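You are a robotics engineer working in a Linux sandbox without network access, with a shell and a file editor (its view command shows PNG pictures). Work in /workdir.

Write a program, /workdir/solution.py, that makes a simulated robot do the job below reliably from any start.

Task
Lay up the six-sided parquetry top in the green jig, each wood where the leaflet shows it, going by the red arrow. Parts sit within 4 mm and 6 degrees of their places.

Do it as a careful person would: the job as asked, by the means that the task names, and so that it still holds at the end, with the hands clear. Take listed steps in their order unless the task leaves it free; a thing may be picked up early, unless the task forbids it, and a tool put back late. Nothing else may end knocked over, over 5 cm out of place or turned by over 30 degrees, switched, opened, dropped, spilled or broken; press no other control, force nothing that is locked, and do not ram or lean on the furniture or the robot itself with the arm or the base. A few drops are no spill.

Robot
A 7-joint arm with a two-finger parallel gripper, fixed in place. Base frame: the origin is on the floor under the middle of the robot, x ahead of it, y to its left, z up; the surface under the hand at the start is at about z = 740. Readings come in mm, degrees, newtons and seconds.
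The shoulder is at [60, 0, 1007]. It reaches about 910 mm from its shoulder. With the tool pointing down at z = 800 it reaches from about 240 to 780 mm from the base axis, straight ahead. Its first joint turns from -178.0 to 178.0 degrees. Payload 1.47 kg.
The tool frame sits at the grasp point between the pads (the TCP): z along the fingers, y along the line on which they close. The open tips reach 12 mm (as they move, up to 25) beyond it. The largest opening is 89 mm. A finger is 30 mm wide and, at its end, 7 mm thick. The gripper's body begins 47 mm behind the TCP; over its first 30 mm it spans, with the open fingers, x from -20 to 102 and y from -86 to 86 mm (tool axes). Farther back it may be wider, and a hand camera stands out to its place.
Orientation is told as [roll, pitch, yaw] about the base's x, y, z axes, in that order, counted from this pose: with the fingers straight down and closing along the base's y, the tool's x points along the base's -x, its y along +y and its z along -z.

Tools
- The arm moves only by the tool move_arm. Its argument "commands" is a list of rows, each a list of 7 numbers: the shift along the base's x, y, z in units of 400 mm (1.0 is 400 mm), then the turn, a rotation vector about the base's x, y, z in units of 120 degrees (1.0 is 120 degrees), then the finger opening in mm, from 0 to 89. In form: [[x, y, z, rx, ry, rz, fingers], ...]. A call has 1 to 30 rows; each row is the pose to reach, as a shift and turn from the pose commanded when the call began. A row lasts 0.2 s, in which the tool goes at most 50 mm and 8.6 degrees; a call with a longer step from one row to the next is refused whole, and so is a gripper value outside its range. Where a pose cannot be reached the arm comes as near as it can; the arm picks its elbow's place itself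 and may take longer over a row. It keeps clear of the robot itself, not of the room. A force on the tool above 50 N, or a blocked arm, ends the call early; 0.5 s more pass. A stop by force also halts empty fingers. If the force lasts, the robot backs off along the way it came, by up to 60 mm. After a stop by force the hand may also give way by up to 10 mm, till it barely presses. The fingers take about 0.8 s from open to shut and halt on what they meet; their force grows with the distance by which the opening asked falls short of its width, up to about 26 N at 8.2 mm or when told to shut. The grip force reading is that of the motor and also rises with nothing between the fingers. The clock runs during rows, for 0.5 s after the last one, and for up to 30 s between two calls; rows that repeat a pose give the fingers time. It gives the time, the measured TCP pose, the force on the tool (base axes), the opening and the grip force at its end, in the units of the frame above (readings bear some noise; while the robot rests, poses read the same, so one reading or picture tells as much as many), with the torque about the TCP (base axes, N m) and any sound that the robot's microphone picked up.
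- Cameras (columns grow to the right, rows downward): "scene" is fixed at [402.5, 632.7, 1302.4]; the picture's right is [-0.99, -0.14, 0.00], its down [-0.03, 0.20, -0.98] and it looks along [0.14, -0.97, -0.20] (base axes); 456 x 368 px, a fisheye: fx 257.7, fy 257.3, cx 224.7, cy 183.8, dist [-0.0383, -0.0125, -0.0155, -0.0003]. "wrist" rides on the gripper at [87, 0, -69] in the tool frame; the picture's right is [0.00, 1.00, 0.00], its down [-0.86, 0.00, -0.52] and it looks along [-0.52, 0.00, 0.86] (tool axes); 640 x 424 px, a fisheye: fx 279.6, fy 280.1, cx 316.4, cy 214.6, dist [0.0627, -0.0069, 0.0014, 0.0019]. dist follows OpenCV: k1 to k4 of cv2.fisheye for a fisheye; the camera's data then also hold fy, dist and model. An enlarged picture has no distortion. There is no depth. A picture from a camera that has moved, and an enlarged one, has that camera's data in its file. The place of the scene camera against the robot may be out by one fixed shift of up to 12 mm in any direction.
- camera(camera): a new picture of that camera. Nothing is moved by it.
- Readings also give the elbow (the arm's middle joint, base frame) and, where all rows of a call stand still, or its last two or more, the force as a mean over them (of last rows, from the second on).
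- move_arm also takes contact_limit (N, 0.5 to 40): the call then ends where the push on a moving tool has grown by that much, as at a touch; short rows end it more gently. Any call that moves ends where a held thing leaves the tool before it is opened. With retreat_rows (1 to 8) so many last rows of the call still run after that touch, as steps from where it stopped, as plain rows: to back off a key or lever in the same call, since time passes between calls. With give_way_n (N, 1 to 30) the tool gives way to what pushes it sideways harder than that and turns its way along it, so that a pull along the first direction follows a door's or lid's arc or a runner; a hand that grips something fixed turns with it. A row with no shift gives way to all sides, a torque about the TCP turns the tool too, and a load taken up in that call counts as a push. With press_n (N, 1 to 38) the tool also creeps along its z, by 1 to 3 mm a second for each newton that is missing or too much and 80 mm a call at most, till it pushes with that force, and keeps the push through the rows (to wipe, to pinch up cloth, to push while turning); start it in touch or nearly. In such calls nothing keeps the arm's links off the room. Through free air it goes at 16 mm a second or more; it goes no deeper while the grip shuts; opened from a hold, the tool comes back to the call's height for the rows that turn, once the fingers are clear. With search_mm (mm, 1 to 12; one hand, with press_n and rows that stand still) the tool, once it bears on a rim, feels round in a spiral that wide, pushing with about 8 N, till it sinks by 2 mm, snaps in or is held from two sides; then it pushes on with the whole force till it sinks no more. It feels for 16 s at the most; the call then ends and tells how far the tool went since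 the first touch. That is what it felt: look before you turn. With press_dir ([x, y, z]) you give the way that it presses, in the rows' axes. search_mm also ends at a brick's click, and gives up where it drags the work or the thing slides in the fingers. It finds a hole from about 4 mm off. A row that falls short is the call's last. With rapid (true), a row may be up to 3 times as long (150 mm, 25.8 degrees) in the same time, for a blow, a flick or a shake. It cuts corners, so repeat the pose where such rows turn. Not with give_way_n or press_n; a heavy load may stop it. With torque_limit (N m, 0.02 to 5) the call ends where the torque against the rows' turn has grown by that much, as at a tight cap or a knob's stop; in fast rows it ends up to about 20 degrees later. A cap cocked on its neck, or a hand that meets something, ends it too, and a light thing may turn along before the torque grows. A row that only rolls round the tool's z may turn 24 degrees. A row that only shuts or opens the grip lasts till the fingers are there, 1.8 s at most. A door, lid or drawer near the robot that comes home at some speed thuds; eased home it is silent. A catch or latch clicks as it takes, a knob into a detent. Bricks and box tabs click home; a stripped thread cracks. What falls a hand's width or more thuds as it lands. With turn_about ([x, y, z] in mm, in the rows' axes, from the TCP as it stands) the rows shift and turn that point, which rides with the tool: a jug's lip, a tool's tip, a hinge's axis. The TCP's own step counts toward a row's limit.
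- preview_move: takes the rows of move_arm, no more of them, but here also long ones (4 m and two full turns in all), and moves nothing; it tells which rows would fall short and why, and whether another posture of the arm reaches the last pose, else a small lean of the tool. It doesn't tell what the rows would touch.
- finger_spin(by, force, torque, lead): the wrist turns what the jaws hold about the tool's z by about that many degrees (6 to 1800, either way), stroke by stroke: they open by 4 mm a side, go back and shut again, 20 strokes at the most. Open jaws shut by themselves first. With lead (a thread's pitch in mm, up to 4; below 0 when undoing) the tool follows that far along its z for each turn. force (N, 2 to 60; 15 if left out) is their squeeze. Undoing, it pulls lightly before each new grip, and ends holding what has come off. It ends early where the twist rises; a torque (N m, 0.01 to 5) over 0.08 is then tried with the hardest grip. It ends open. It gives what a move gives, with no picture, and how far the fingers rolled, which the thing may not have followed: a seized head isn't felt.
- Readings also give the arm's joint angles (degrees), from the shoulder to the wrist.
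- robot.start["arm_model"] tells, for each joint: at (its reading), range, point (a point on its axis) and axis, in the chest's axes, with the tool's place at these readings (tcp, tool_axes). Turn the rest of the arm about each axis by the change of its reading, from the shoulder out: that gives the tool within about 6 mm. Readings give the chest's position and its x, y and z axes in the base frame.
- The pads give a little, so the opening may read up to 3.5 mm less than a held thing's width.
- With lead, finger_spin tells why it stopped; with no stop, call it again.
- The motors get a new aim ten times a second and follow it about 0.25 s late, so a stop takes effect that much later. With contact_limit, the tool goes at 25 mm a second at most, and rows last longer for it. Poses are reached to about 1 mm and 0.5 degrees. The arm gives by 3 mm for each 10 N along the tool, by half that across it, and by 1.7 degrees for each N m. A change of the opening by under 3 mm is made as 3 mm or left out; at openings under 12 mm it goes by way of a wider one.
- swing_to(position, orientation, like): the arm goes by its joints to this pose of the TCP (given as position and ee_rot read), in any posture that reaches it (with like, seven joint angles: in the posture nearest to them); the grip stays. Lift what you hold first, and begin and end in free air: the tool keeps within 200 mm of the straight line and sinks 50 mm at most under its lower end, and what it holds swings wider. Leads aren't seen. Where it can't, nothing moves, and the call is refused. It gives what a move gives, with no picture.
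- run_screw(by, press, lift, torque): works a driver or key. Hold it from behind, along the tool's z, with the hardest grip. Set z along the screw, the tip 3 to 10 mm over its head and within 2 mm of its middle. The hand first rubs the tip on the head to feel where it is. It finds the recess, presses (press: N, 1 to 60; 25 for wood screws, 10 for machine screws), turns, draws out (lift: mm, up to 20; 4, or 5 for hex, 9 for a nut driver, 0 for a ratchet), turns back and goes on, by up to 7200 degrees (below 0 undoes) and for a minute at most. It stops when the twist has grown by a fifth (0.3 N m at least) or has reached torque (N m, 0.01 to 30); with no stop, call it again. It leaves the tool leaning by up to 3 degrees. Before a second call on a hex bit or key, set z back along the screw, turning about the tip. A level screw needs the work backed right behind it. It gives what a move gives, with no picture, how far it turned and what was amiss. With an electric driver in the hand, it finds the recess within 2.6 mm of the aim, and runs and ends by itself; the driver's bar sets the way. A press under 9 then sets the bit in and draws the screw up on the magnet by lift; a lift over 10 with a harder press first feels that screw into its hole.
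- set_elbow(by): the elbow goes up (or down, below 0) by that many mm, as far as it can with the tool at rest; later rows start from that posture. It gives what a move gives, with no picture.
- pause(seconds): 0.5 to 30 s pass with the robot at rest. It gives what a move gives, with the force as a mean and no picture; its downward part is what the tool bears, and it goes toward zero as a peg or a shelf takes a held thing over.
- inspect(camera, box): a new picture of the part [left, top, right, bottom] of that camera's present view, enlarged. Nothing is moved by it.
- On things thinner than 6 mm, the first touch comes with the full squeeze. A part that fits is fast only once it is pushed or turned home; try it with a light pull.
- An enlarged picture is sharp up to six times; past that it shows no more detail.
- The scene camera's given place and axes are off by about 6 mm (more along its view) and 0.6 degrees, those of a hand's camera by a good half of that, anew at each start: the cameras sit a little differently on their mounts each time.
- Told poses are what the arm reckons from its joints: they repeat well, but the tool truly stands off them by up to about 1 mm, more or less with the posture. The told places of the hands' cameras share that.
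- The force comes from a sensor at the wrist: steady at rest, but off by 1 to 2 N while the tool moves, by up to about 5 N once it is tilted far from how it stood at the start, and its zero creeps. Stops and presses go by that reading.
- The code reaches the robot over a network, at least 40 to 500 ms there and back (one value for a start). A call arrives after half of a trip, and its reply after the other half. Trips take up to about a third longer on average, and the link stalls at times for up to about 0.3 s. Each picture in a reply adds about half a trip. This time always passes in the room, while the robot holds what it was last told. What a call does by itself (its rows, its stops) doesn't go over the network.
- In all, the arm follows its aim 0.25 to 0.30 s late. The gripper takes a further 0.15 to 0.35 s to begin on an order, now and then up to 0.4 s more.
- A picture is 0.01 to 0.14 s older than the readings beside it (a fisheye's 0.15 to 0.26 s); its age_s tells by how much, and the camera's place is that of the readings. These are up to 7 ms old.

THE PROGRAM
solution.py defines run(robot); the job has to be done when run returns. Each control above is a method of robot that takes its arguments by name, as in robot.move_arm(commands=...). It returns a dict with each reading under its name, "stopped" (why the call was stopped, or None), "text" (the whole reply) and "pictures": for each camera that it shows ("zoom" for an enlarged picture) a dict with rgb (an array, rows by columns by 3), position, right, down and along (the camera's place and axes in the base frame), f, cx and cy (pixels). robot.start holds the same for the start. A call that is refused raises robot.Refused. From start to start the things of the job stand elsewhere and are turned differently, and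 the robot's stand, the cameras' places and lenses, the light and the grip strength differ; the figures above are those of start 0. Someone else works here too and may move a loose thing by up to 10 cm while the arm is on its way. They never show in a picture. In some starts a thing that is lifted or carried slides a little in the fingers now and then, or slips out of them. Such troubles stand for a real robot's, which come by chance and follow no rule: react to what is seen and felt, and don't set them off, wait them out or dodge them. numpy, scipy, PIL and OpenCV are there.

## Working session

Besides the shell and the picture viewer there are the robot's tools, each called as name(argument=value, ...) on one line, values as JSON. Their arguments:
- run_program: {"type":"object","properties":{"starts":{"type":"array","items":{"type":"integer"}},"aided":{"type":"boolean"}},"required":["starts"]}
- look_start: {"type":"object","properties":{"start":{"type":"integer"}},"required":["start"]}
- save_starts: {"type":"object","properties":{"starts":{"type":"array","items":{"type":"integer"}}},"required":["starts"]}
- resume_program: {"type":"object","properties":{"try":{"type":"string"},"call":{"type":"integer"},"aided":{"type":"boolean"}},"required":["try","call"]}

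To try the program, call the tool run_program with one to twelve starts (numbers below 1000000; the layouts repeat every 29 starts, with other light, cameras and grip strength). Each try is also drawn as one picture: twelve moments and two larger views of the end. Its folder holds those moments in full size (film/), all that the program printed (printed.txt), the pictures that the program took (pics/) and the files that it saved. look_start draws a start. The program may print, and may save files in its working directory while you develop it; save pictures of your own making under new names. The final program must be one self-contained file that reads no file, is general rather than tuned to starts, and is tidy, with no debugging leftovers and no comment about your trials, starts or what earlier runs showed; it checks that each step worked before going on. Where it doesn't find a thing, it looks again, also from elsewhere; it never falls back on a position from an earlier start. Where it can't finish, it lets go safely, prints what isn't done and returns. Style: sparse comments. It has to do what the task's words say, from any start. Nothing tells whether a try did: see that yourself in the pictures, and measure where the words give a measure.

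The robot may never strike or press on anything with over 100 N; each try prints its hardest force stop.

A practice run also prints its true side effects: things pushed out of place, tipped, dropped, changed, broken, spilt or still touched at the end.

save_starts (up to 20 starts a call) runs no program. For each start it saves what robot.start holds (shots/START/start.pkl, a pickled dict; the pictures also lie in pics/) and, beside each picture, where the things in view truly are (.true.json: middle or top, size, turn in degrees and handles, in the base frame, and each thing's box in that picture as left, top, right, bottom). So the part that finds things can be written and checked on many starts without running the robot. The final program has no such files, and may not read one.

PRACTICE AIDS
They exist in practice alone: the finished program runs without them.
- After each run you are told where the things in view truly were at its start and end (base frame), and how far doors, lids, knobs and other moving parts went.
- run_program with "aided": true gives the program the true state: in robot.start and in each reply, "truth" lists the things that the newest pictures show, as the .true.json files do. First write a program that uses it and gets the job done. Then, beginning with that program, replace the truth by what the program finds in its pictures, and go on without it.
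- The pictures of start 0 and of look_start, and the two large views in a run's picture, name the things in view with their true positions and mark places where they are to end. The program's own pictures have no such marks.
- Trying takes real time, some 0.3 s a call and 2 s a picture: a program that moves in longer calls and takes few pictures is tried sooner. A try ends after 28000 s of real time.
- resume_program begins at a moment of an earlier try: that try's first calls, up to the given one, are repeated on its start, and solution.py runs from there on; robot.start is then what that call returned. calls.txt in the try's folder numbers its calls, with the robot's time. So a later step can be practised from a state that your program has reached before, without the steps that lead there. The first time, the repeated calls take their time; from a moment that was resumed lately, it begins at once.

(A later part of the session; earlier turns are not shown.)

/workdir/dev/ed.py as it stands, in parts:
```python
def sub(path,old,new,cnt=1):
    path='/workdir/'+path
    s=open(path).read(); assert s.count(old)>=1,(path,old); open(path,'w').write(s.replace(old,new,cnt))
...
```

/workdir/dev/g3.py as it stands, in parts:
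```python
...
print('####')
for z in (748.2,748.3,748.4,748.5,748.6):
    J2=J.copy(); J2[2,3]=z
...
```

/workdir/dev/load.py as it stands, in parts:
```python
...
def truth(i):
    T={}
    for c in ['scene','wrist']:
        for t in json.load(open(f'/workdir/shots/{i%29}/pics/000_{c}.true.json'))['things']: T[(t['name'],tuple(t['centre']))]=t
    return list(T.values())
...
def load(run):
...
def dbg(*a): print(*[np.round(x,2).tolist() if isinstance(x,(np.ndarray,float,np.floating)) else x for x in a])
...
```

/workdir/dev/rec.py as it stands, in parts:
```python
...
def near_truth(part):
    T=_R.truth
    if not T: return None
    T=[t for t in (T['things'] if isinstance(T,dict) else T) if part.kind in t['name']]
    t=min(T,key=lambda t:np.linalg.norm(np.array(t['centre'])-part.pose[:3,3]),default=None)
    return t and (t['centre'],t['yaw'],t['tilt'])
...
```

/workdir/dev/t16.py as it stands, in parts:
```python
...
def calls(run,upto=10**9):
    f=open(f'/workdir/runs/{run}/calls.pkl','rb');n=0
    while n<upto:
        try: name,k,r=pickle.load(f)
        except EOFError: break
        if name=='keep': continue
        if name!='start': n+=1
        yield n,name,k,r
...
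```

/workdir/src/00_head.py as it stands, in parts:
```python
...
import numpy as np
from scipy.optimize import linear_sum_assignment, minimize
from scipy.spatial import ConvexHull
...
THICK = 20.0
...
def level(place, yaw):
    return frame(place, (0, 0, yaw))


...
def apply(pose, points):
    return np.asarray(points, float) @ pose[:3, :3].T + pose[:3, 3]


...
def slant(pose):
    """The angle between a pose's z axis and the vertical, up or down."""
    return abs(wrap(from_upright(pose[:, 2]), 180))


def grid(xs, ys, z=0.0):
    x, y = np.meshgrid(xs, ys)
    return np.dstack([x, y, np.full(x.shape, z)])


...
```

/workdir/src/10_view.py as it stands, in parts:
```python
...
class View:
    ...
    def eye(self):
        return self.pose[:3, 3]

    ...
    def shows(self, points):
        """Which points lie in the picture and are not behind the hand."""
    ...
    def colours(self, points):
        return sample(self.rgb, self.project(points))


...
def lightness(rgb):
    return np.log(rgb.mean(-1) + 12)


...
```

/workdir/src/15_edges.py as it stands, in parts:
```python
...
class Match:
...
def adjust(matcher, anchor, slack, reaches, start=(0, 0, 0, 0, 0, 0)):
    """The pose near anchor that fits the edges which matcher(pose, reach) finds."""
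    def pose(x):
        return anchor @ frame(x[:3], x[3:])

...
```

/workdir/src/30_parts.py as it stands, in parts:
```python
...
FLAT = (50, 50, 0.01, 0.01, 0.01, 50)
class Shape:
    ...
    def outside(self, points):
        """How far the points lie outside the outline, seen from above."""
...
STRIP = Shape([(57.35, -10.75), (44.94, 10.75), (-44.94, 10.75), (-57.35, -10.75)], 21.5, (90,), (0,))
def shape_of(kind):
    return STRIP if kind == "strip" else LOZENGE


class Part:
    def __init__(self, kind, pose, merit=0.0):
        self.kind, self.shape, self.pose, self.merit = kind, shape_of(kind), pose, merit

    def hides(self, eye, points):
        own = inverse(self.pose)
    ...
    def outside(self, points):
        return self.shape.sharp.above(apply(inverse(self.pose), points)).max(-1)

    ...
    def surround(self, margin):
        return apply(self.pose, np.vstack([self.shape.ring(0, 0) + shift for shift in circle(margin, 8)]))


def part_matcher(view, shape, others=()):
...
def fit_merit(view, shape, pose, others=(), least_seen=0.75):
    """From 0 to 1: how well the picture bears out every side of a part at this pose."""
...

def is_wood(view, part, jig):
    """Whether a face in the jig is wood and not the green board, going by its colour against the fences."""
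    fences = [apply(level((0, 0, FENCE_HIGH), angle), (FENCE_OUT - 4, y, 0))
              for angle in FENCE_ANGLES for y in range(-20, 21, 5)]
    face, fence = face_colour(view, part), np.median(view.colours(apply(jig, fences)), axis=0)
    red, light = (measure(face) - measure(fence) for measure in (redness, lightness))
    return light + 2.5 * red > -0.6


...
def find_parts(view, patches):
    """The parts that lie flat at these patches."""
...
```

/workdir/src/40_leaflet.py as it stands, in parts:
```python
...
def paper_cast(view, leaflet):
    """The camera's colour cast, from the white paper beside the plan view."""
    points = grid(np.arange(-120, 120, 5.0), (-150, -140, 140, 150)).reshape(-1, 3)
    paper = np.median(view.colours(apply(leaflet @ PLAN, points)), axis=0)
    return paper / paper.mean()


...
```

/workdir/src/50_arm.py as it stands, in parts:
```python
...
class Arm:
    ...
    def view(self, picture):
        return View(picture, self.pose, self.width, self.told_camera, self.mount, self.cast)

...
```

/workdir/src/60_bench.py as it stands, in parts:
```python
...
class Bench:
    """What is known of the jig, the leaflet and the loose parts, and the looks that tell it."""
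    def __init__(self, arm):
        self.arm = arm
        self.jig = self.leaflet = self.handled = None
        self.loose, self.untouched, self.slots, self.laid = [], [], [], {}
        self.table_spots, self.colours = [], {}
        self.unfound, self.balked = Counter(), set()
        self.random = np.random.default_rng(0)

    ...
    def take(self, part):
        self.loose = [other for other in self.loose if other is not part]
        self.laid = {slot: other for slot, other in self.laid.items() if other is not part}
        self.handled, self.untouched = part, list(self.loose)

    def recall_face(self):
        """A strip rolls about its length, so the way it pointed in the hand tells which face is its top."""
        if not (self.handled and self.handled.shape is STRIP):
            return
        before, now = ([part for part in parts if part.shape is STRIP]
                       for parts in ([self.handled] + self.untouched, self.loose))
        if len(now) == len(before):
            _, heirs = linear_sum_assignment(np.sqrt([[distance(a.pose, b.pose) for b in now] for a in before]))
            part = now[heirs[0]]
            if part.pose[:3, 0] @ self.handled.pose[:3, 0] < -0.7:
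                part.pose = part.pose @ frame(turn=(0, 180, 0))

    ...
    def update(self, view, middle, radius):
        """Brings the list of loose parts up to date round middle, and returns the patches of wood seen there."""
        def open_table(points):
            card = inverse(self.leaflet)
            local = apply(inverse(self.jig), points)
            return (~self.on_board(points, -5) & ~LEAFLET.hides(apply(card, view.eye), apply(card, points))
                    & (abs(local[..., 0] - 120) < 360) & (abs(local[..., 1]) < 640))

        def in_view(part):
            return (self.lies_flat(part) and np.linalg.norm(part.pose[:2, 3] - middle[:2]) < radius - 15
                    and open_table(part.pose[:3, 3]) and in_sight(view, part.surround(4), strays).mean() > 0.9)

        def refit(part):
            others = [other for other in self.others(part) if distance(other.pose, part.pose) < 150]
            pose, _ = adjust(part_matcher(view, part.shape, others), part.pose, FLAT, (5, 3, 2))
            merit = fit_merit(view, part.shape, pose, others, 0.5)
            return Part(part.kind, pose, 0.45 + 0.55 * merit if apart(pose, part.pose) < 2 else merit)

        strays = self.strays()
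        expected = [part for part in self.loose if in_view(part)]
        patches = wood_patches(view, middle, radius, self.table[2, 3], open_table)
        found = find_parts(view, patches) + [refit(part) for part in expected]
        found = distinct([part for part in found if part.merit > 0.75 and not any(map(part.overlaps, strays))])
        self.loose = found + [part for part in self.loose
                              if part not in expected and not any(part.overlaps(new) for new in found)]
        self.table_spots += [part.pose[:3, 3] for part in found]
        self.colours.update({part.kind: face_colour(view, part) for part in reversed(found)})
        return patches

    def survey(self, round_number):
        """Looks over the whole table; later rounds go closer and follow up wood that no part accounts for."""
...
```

```bash
cd /workdir && python3 - <<'E'
exec(open('dev/ed.py').read())
sub('src/00_head.py','from scipy.optimize','from scipy.ndimage import gaussian_filter\nfrom scipy.optimize')
sub('src/30_parts.py','''        self.kind, self.shape, self.pose, self.merit = kind, shape_of(kind), pose, merit
''','''        self.kind, self.shape, self.pose, self.merit = kind, shape_of(kind), pose, merit
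        self.grain = None
''')
sub('src/30_parts.py','''def is_wood(view''','''def grain_of(view, strip):
    """The streaks along a strip's upper face, 0 where it is hidden."""
    face = grid(np.linspace(-55, 55, 111), np.linspace(-9, 9, 37), THICK / 2)
    points = apply(strip.pose, face)
    seen, light = np.float32((STRIP.outside(face) < -2.5) & view.shows(points)), lightness(view.colours(points))
    fine, coarse = (gaussian_filter(light * seen, blur) / (gaussian_filter(seen, blur) + 1e-9)
                    for blur in ((1, 2.5), (5, 2.5)))
    return (fine - coarse) * seen


def same_grain(first, second):
    both = (first != 0) & (second != 0)
    return both.mean() > 0.3 and np.corrcoef(first[both], second[both])[0, 1] > 0.55


def is_wood(view''')
sub('src/60_bench.py','''        self.table_spots, self.colours = [], {}
''','''        self.table_spots, self.colours = [], {}
        self.top_grains, self.disturbed = [], False
''')
sub('src/60_bench.py','''        self.handled, self.untouched = part, list(self.loose)
''','''        self.handled, self.untouched, self.disturbed = part, list(self.loose), True
''')
sub('src/60_bench.py','''        """A strip rolls about its length, so the way it pointed in the hand tells which face is its top."""
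''','''        """Tells the top of the strip last handled: by its grain, or else by the way it pointed, which a roll keeps."""
''')
sub('src/60_bench.py','''            if part.pose[:3, 0] @ self.handled.pose[:3, 0] < -0.7:
''','''            if part.grain is None:
                right = part.pose[:3, 0] @ self.handled.pose[:3, 0] > -0.3
            else:
                right = any(same_grain(part.grain, grain) for grain in self.top_grains)
            dbg("FACE", right, part.pose[:3, 0] @ self.handled.pose[:3, 0], slant(part.pose), part.merit, part.grain is not None and max(np.corrcoef(part.grain[b], g[b])[0, 1] for g in self.top_grains for b in [(g != 0) & (part.grain != 0)] if b.mean() > 0.3), near_truth(part))
            if not right:
''')
sub('src/60_bench.py','''        found = find_parts(view, patches) + [refit(part) for part in expected]
''','''        fresh = find_parts(view, patches)
        found = fresh + [refit(part) for part in filter(self.lies_flat, self.loose)
                         if part in expected or any(map(part.overlaps, fresh))]
''')
sub('src/60_bench.py','''        return patches

    def survey''','''        for strip in [part for part in found if part.shape is STRIP and part.merit > 0.85]:
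            strip.grain = grain_of(view, strip)
            if not self.disturbed:
                self.top_grains.append(strip.grain)
        return patches

    def survey''')
E
sed -i 's/for z in (748.2,748.3,748.4,748.5,748.6)/for z in np.arange(748.2,748.7,0.04)/' dev/g3.py; python3 - <<'E'
s=open('/workdir/dev/load.py').read()
if 'near_truth' not in s: open('/workdir/dev/load.py','a').write('def near_truth(p): return None\n')
E
python3 dev/g3.py | sed -n '/----/,$p' | grep -v '^748.. 1' | cut -c1-260; cat src/15_edges.py
```

```text
----
survey [([807.0, -197.0], [0.0, 0.0, 90.0], 1.0), ([669.0, 535.0], [0.0, 0.0, -20.0], 1.0)]
148 80 [([807.0, -196.0], [-0.0, -0.0, 89.0], 0.95), ([669.0, 535.0], [0.0, 0.0, -20.0], 1.0)]
148 79.5 [([807.0, -197.0], [0.0, 0.0, 90.0], 1.0), ([669.0, 535.0], [0.0, 0.0, -20.0], 1.0)]
148 18 [([807.0, -197.0], [0.0, 0.0, 90.0], 1.0), ([669.0, 535.0], [0.0, 0.0, -20.0], 1.0)]
148 80 [([807.0, -197.0], [0.0, 0.0, 90.0], 1.0), ([669.0, 535.0], [0.0, 0.0, -20.0], 1.0)]
148 79.5 [([807.0, -197.0], [0.0, 0.0, 90.0], 1.0), ([669.0, 535.0], [0.0, 0.0, -20.0], 1.0)]
148 18 [([807.0, -197.0], [0.0, 0.0, 90.0], 1.0), ([669.0, 535.0], [0.0, 0.0, -20.0], 1.0)]
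158 [([742.0, -145.0], [0.0, 0.0, 90.0], 1.0), ([669.0, 535.0], [0.0, 0.0, -20.0], 1.0)]
FACE True 1.0 0.0 1.0 1.0 None
recall [([742.0, -145.0], [0.0, 0.0, 90.0], 1.0), ([669.0, 535.0], [0.0, 0.0, -20.0], 1.0)]
grasp [  -0.     -0.    -31.18    0.   -180.      0.  ] 21.5 35.5 end [ 620.1  -259.98  753.89  121.51   32.97   17.16] lean 54.99999994500007 (-149.63976126255466, array([55.,  0.,  0.])) 19
====
####
748.2 [[], [(41, [807.0, -197.0], 89, 1.0)], [(44, [807.0, -197.0], 89, 1.0)], [(46, [807.0, -197.0], 89, 1.0)], [(49, [807.0, -197.0], 89, 1.0)], [(148, [808.0, -196.0], 89, 0.95)]]
748.24 [[], [(41, [807.0, -197.0], 89, 1.0)], [(44, [807.0, -197.0], 89, 1.0)], [(46, [807.0, -197.0], 89, 1.0)], [(49, [807.0, -197.0], 89, 1.0)], [(148, [807.0, -197.0], 89, 1.0)]]
748.28 [[], [(41, [807.0, -197.0], 89, 1.0)], [(44, [807.0, -197.0], 89, 1.0)], [(46, [807.0, -197.0], 89, 1.0)], [(49, [807.0, -197.0], 89, 1.0)], [(148, [808.0, -196.0], 89, 0.95)]]
748.3199999999999 [[], [(41, [807.0, -197.0], 89, 1.0)], [(44, [807.0, -197.0], 89, 1.0)], [(46, [807.0, -197.0], 89, 1.0)], [(49, [807.0, -197.0], 89, 1.0)], [(148, [808.0, -196.0], 89, 0.95)]]
748.3599999999999 [[], [(41, [807.0, -197.0], 89, 1.0)], [(44, [807.0, -197.0], 89, 1.0)], [(46, [807.0, -197.0], 89, 1.0)], [(49, [807.0, -197.0], 89, 1.0)], [(148, [808.0, -196.0], 89, 0.95)]]
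748.3999999999999 [[], [(41, [807.0, -197.0], 89, 1.0)], [(44, [807.0, -197.0], 89, 1.0)], [(46, [807.0, -197.0], 89, 1.0)], [(49, [807.0, -197.0], 89, 1.0)], [(148, [808.0, -196.0], 89, 0.95)]]
748.4399999999998 [[], [(41, [807.0, -197.0], 89, 1.0)], [(44, [807.0, -197.0], 89, 1.0)], [(46, [807.0, -197.0], 89, 1.0)], [(49, [807.0, -197.0], 89, 1.0)], [(148, [808.0, -196.0], 89, 0.95)]]
748.4799999999998 [[], [(41, [807.0, -197.0], 90, 1.0)], [(44, [807.0, -197.0], 90, 1.0)], [(46, [807.0, -197.0], 90, 1.0)], [(49, [807.0, -197.0], 90, 1.0)], [(148, [808.0, -196.0], 89, 0.95)]]
748.5199999999998 [[], [(41, [807.0, -197.0], 89, 1.0)], [(44, [807.0, -197.0], 89, 1.0)], [(46, [807.0, -197.0], 89, 1.0)], [(49, [807.0, -197.0], 89, 1.0)], [(148, [807.0, -197.0], 89, 1.0)]]
748.5599999999997 [[], [(41, [807.0, -197.0], 90, 1.0)], [(44, [807.0, -197.0], 90, 1.0)], [(46, [807.0, -197.0], 90, 1.0)], [(49, [807.0, -197.0], 90, 1.0)], [(148, [807.0, -197.0], 90, 1.0)]]
748.5999999999997 [[], [(41, [807.0, -197.0], 89, 1.0)], [(44, [807.0, -197.0], 89, 1.0)], [(46, [807.0, -197.0], 89, 1.0)], [(49, [807.0, -197.0], 89, 1.0)], [(148, [807.0, -197.0], 89, 1.0)]]
748.6399999999996 [[], [(41, [807.0, -197.0], 89, 1.0)], [(44, [807.0, -197.0], 89, 1.0)], [(46, [807.0, -197.0], 89, 1.0)], [(49, [807.0, -197.0], 89, 1.0)], [(148, [808.0, -196.0], 89, 0.95)]]
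748.6799999999996 [[], [(41, [807.0, -197.0], 89, 1.0)], [(44, [807.0, -197.0], 89, 1.0)], [(46, [807.0, -197.0], 89, 1.0)], [(49, [807.0, -197.0], 89, 1.0)], [(148, [807.0, -196.0], 89, 0.95)]]
class Solid:
    """A convex body, as its faces and as points along its edges."""

    def __init__(self, corners):
        self.corners = np.array(corners, float)
        self.faces = np.unique(ConvexHull(self.corners).equations.round(5) + 0.0, axis=0)
        on_face = abs(self.above(self.corners)) < 0.01
        points, ways, sides, lengths = [], [], [], []
        for pair in itertools.combinations(range(len(self.faces)), 2):
            ends = self.corners[on_face[:, pair].all(1)]
            length = np.linalg.norm(ends[1] - ends[0]) if len(ends) == 2 else 0
            if length > 12:
                along = spread(ends[0], ends[1], 2.5, margin=2.0)
                points += list(along)
                ways += [(ends[1] - ends[0]) / length] * len(along)
                sides += [pair] * len(along)
                lengths += [length] * len(along)
        self.points, self.ways, self.sides, self.lengths = map(np.array, (points, ways, sides, lengths))

    def above(self, points):
        return points @ self.faces[:, :3].T + self.faces[:, 3]

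    def edges(self, eye, facing):
        """Edge points at which so many faces are turned to the eye: 1 on the outline, 2 on creases."""
        chosen = (self.above(eye) > 0)[self.sides].sum(1) == facing
        points, ways = self.points[chosen], self.ways[chosen]
        outward = np.einsum("ij,ij->i", np.cross(points - eye, ways), points - self.corners.mean(0))
        return points, ways * np.sign(outward)[:, None]

    def hides(self, eye, points, grow=1.0):
        start, end = self.above(eye) - grow, self.above(points) - grow
        change = np.where(abs(end - start) < 1e-9, 1e-9, end - start)
        enter = np.where(change < 0, -start / change, 0.0).max(-1)
        leave = np.where(change > 0, -start / change, 1.0).min(-1)
        return enter < np.minimum(leave, 1.0)


class Match:
    """Where a picture shows the given edge points of a body, sought within reach (mm).

    A point's twin lies on a parallel edge that may be found in its stead.
    """

    def __init__(self, view, pose, points, ways, reach, warm_inside=False, twins=None):
        self.view, self.points, self.twins = view, points, twins
        world = apply(pose, points)
        pixels = view.project(world)
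        along = view.project(apply(pose, points + 0.1 * ways)) - pixels
        along /= np.linalg.norm(along, axis=1, keepdims=True) + 1e-12
        self.normals = along[:, ::-1] * (-1, 1)
        self.scale = view.focal[0] / np.linalg.norm(world - view.eye, axis=1)
        limit = np.maximum(reach * self.scale, 2.0)
        steps = np.arange(-math.ceil(limit.max(initial=0)) - 2, math.ceil(limit.max(initial=0)) + 2.1, 0.5)
        spots = pixels[:, None] + steps[:, None] * self.normals[:, None]
        profile = sum(sample(view.rgb, spots + side * along[:, None]) for side in (-1.5, 0, 1.5)) / 3
        inner, outer, steps = profile[:, :-4], profile[:, 4:], steps[2:-2]
        contrast = np.linalg.norm(inner - outer, axis=2)
        relative = contrast / (30 + profile.mean((1, 2)))[:, None]
        warm = np.reshape(warm_inside, (-1, 1)) * (warmth(inner) - warmth(outer))
        merit = (relative + 3 * warm) * np.exp(-0.7 * (steps / limit[:, None]) ** 2)
        peak = (contrast >= np.roll(contrast, 1, 1)) & (contrast > np.roll(contrast, -1, 1))
        merit = np.where(peak & (abs(steps) <= limit[:, None]), merit, 0.0)
        each, best = np.arange(len(points)), merit.argmax(1).clip(1, len(steps) - 2)
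        before, at, after = (contrast[each, best + k] for k in (-1, 0, 1))
        offset = steps[best] + (0.25 * (after - before) / np.maximum(2 * at - before - after, 1e-6)).clip(-0.5, 0.5)
        self.found = pixels + offset[:, None] * self.normals
        self.weight = np.clip((merit[each, best] - 0.03) / 0.12, 0, 1)

    def errors(self, pose):
        """The distances (mm) between the edges found and those of the body at this pose."""
        def offsets(points):
            return ((self.found - self.view.project(apply(pose, points))) * self.normals).sum(1) / self.scale

        own = offsets(self.points)
        other = own if self.twins is None else offsets(self.twins)
        return np.where(abs(other) < abs(own), other, own)

    def agreement(self, pose, within):
        return float(np.sum((self.weight > 0.15) & (abs(self.errors(pose)) < within)) / max(len(self.points), 1))


def improve(errors_at, weights, x, slack, reach):
    """One robust least-squares step on x, which is drawn toward zero the more, the smaller its slack."""
    errors, stiffness = errors_at(x), 1 / np.asarray(slack, float) ** 2
    slope = np.column_stack([errors_at(x + 0.01 * way) - errors for way in np.eye(len(x))]) / 0.01
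    step = np.zeros(len(x))
    for width in (2 * reach, reach, reach / 2, reach / 3):
        weight = weights / (1 + ((errors + slope @ step) / width) ** 2) ** 2
        step = np.linalg.solve(slope.T @ (weight[:, None] * slope) + np.diag(stiffness),
                               -slope.T @ (weight * errors) - stiffness * x)
    return x + step


def adjust(matcher, anchor, slack, reaches, start=(0, 0, 0, 0, 0, 0)):
    """The pose near anchor that fits the edges which matcher(pose, reach) finds."""
    def pose(x):
        return anchor @ frame(x[:3], x[3:])

    x = np.array(start, float)
    for reach in reaches:
        match = matcher(pose(x), reach)
        x = improve(lambda trial: match.errors(pose(trial)), match.weight, x, slack, reach)
    return pose(x), match
```

```bash
cd /workdir && cat > dev/g6.py <<'E'
exec(open('/workdir/dev/load.py').read())
from multiprocessing import Pool
def corr(a,b):
    both=(a!=0)&(b!=0)
    return np.corrcoef(a[both],b[both])[0,1] if both.mean()>0.3 else -1
def one(run):
    K,V=load(run); cal=[k for k in K if k['tag']=='cal']
    if not cal: return []
    M,J=cal[-1]['M'],cal[-1]['J']; lf=[k for k in K if k['tag']=='leaf'][-1]; n0=lf['n']; out=[]; count=0
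    bench=Bench(None); bench.jig=J; bench.leaflet=lf['L']; cast=paper_cast(lf['view'](M),lf['L']); homes=set()
    for n,L in V.items():
        if n<=n0 or not L.truth or L.p.get('model')!='fisheye': continue
        count+=1
        T=L.truth['things'] if isinstance(L.truth,dict) else L.truth
        v=L(M); v.rgb=np.float32(v.rgb/cast)
        if count<=5:
            bench.update(v,v.eye,420); homes|={tuple(t['centre']) for t in T}; continue
        for t in T:
            if 'strip' not in t['name'] or abs(t['centre'][2]-750)>1 or 2<t['tilt']<178: continue
            d=np.linalg.norm(v.eye[:2]-t['centre'][:2])
            if d>240 or (v.eye[2]<980 and d>120): continue
            pose=level((*t['centre'][:2],J[2,3]+1),t['yaw']+(t['tilt']>90)*180)
            if v.shows(Part('strip',pose).surround(3)).mean()<0.5: continue
            pose,_=adjust(part_matcher(v,STRIP),pose,FLAT,(5,3,2)); m=fit_merit(v,STRIP,pose)
            if m<=0.85: continue
            g=grain_of(v,Part('strip',pose))
            out.append((run,n,2 if t['tilt']>90 else int(tuple(t['centre']) not in homes),max(corr(g,r) for r in bench.top_grains),max([corr(g,p.grain) for p in bench.loose if p.grain is not None]),d,v.eye[2],(g!=0).mean(),m,len(bench.top_grains)))
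    return out
runs=[d.split('/')[-2] for p in ('013','014','016','020','021','025') for d in sorted(glob.glob(f'/workdir/runs/{p}*/calls.pkl'))]
D=sum(Pool(2).map(one,runs,1),[]); pickle.dump(D,open('/workdir/dev/g6.pkl','wb'))
for k in range(3):
    for j in (3,4): print(k,j,sum(d[2]==k for d in D),np.percentile([d[j] for d in D if d[2]==k],[0,1,5,50,95,99,100]))
for d in D:
    if (d[2]<2 and d[3]<0.63) or (d[2]==2 and d[3]>0.5): dbg(*d)
E
time timeout 570 python3 dev/g6.py
```

```text
0 3 646 [0.06 0.53 0.79 0.94 0.98 0.98 0.99]
0 4 646 [0.05 0.44 0.76 0.94 0.98 0.98 0.99]
1 3 242 [0.7  0.72 0.77 0.93 0.97 0.98 0.98]
1 4 242 [0.65 0.7  0.76 0.92 0.97 0.98 0.98]
2 3 76 [-0.   -0.    0.04  0.27  0.49  0.58  0.6 ]
2 4 76 [-0.03 -0.01  0.01  0.26  0.49  0.58  0.6 ]
013_start58 384 2 0.58 0.58 22.87 1010.34 0.78 1.0 13
013_start58 386 2 0.6 0.6 89.62 910.53 0.78 1.0 13
014_start81 188 0 0.39 0.38 93.04 915.79 0.64 0.9 13
014_start81 190 0 0.48 0.48 90.47 925.9 0.51 0.86 13
020_start64 67 2 0.51 0.51 50.14 1010.71 0.78 0.96 14
021_start64 48 0 0.6 0.6 197.41 1009.31 0.78 1.0 14
021_start64 149 0 0.59 0.59 163.64 1009.62 0.78 0.89 14
021_start77 44 0 0.1 0.09 191.49 1049.71 0.71 0.88 9
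021_start77 46 0 0.12 0.09 107.85 1048.75 0.78 1.0 9
021_start77 61 0 0.06 0.05 236.21 1010.69 0.78 1.0 9
021_start77 110 0 0.07 0.05 237.08 1009.92 0.78 1.0 9
021_start77 142 0 0.1 0.09 218.08 1010.19 0.77 1.0 9
real	3m33.044s
user	6m53.106s
sys	0m4.470s
```

```bash
cd /workdir && python3 - <<'E'
exec(open('dev/ed.py').read())
sub('src/30_parts.py','[0, 1] > 0.55','[0, 1] > 0.57')
sub('src/60_bench.py','if part.grain is None:','if part.grain is None or part.merit < 0.92:')
sub('src/60_bench.py','if part.shape is STRIP and part.merit > 0.85]','if part.shape is STRIP]')
import pickle,numpy as np
D=pickle.load(open('dev/g6.pkl','rb'))
m=np.array([d[8] for d in D if d[2] and d[6]>980]); print(len(m),(m>0.92).mean())
E
./build.sh; grep -l -E "slipped out" runs/0{13,14,20,21}*/log.txt | wc -l
```

```text
191 0.9738219895287958
16
```

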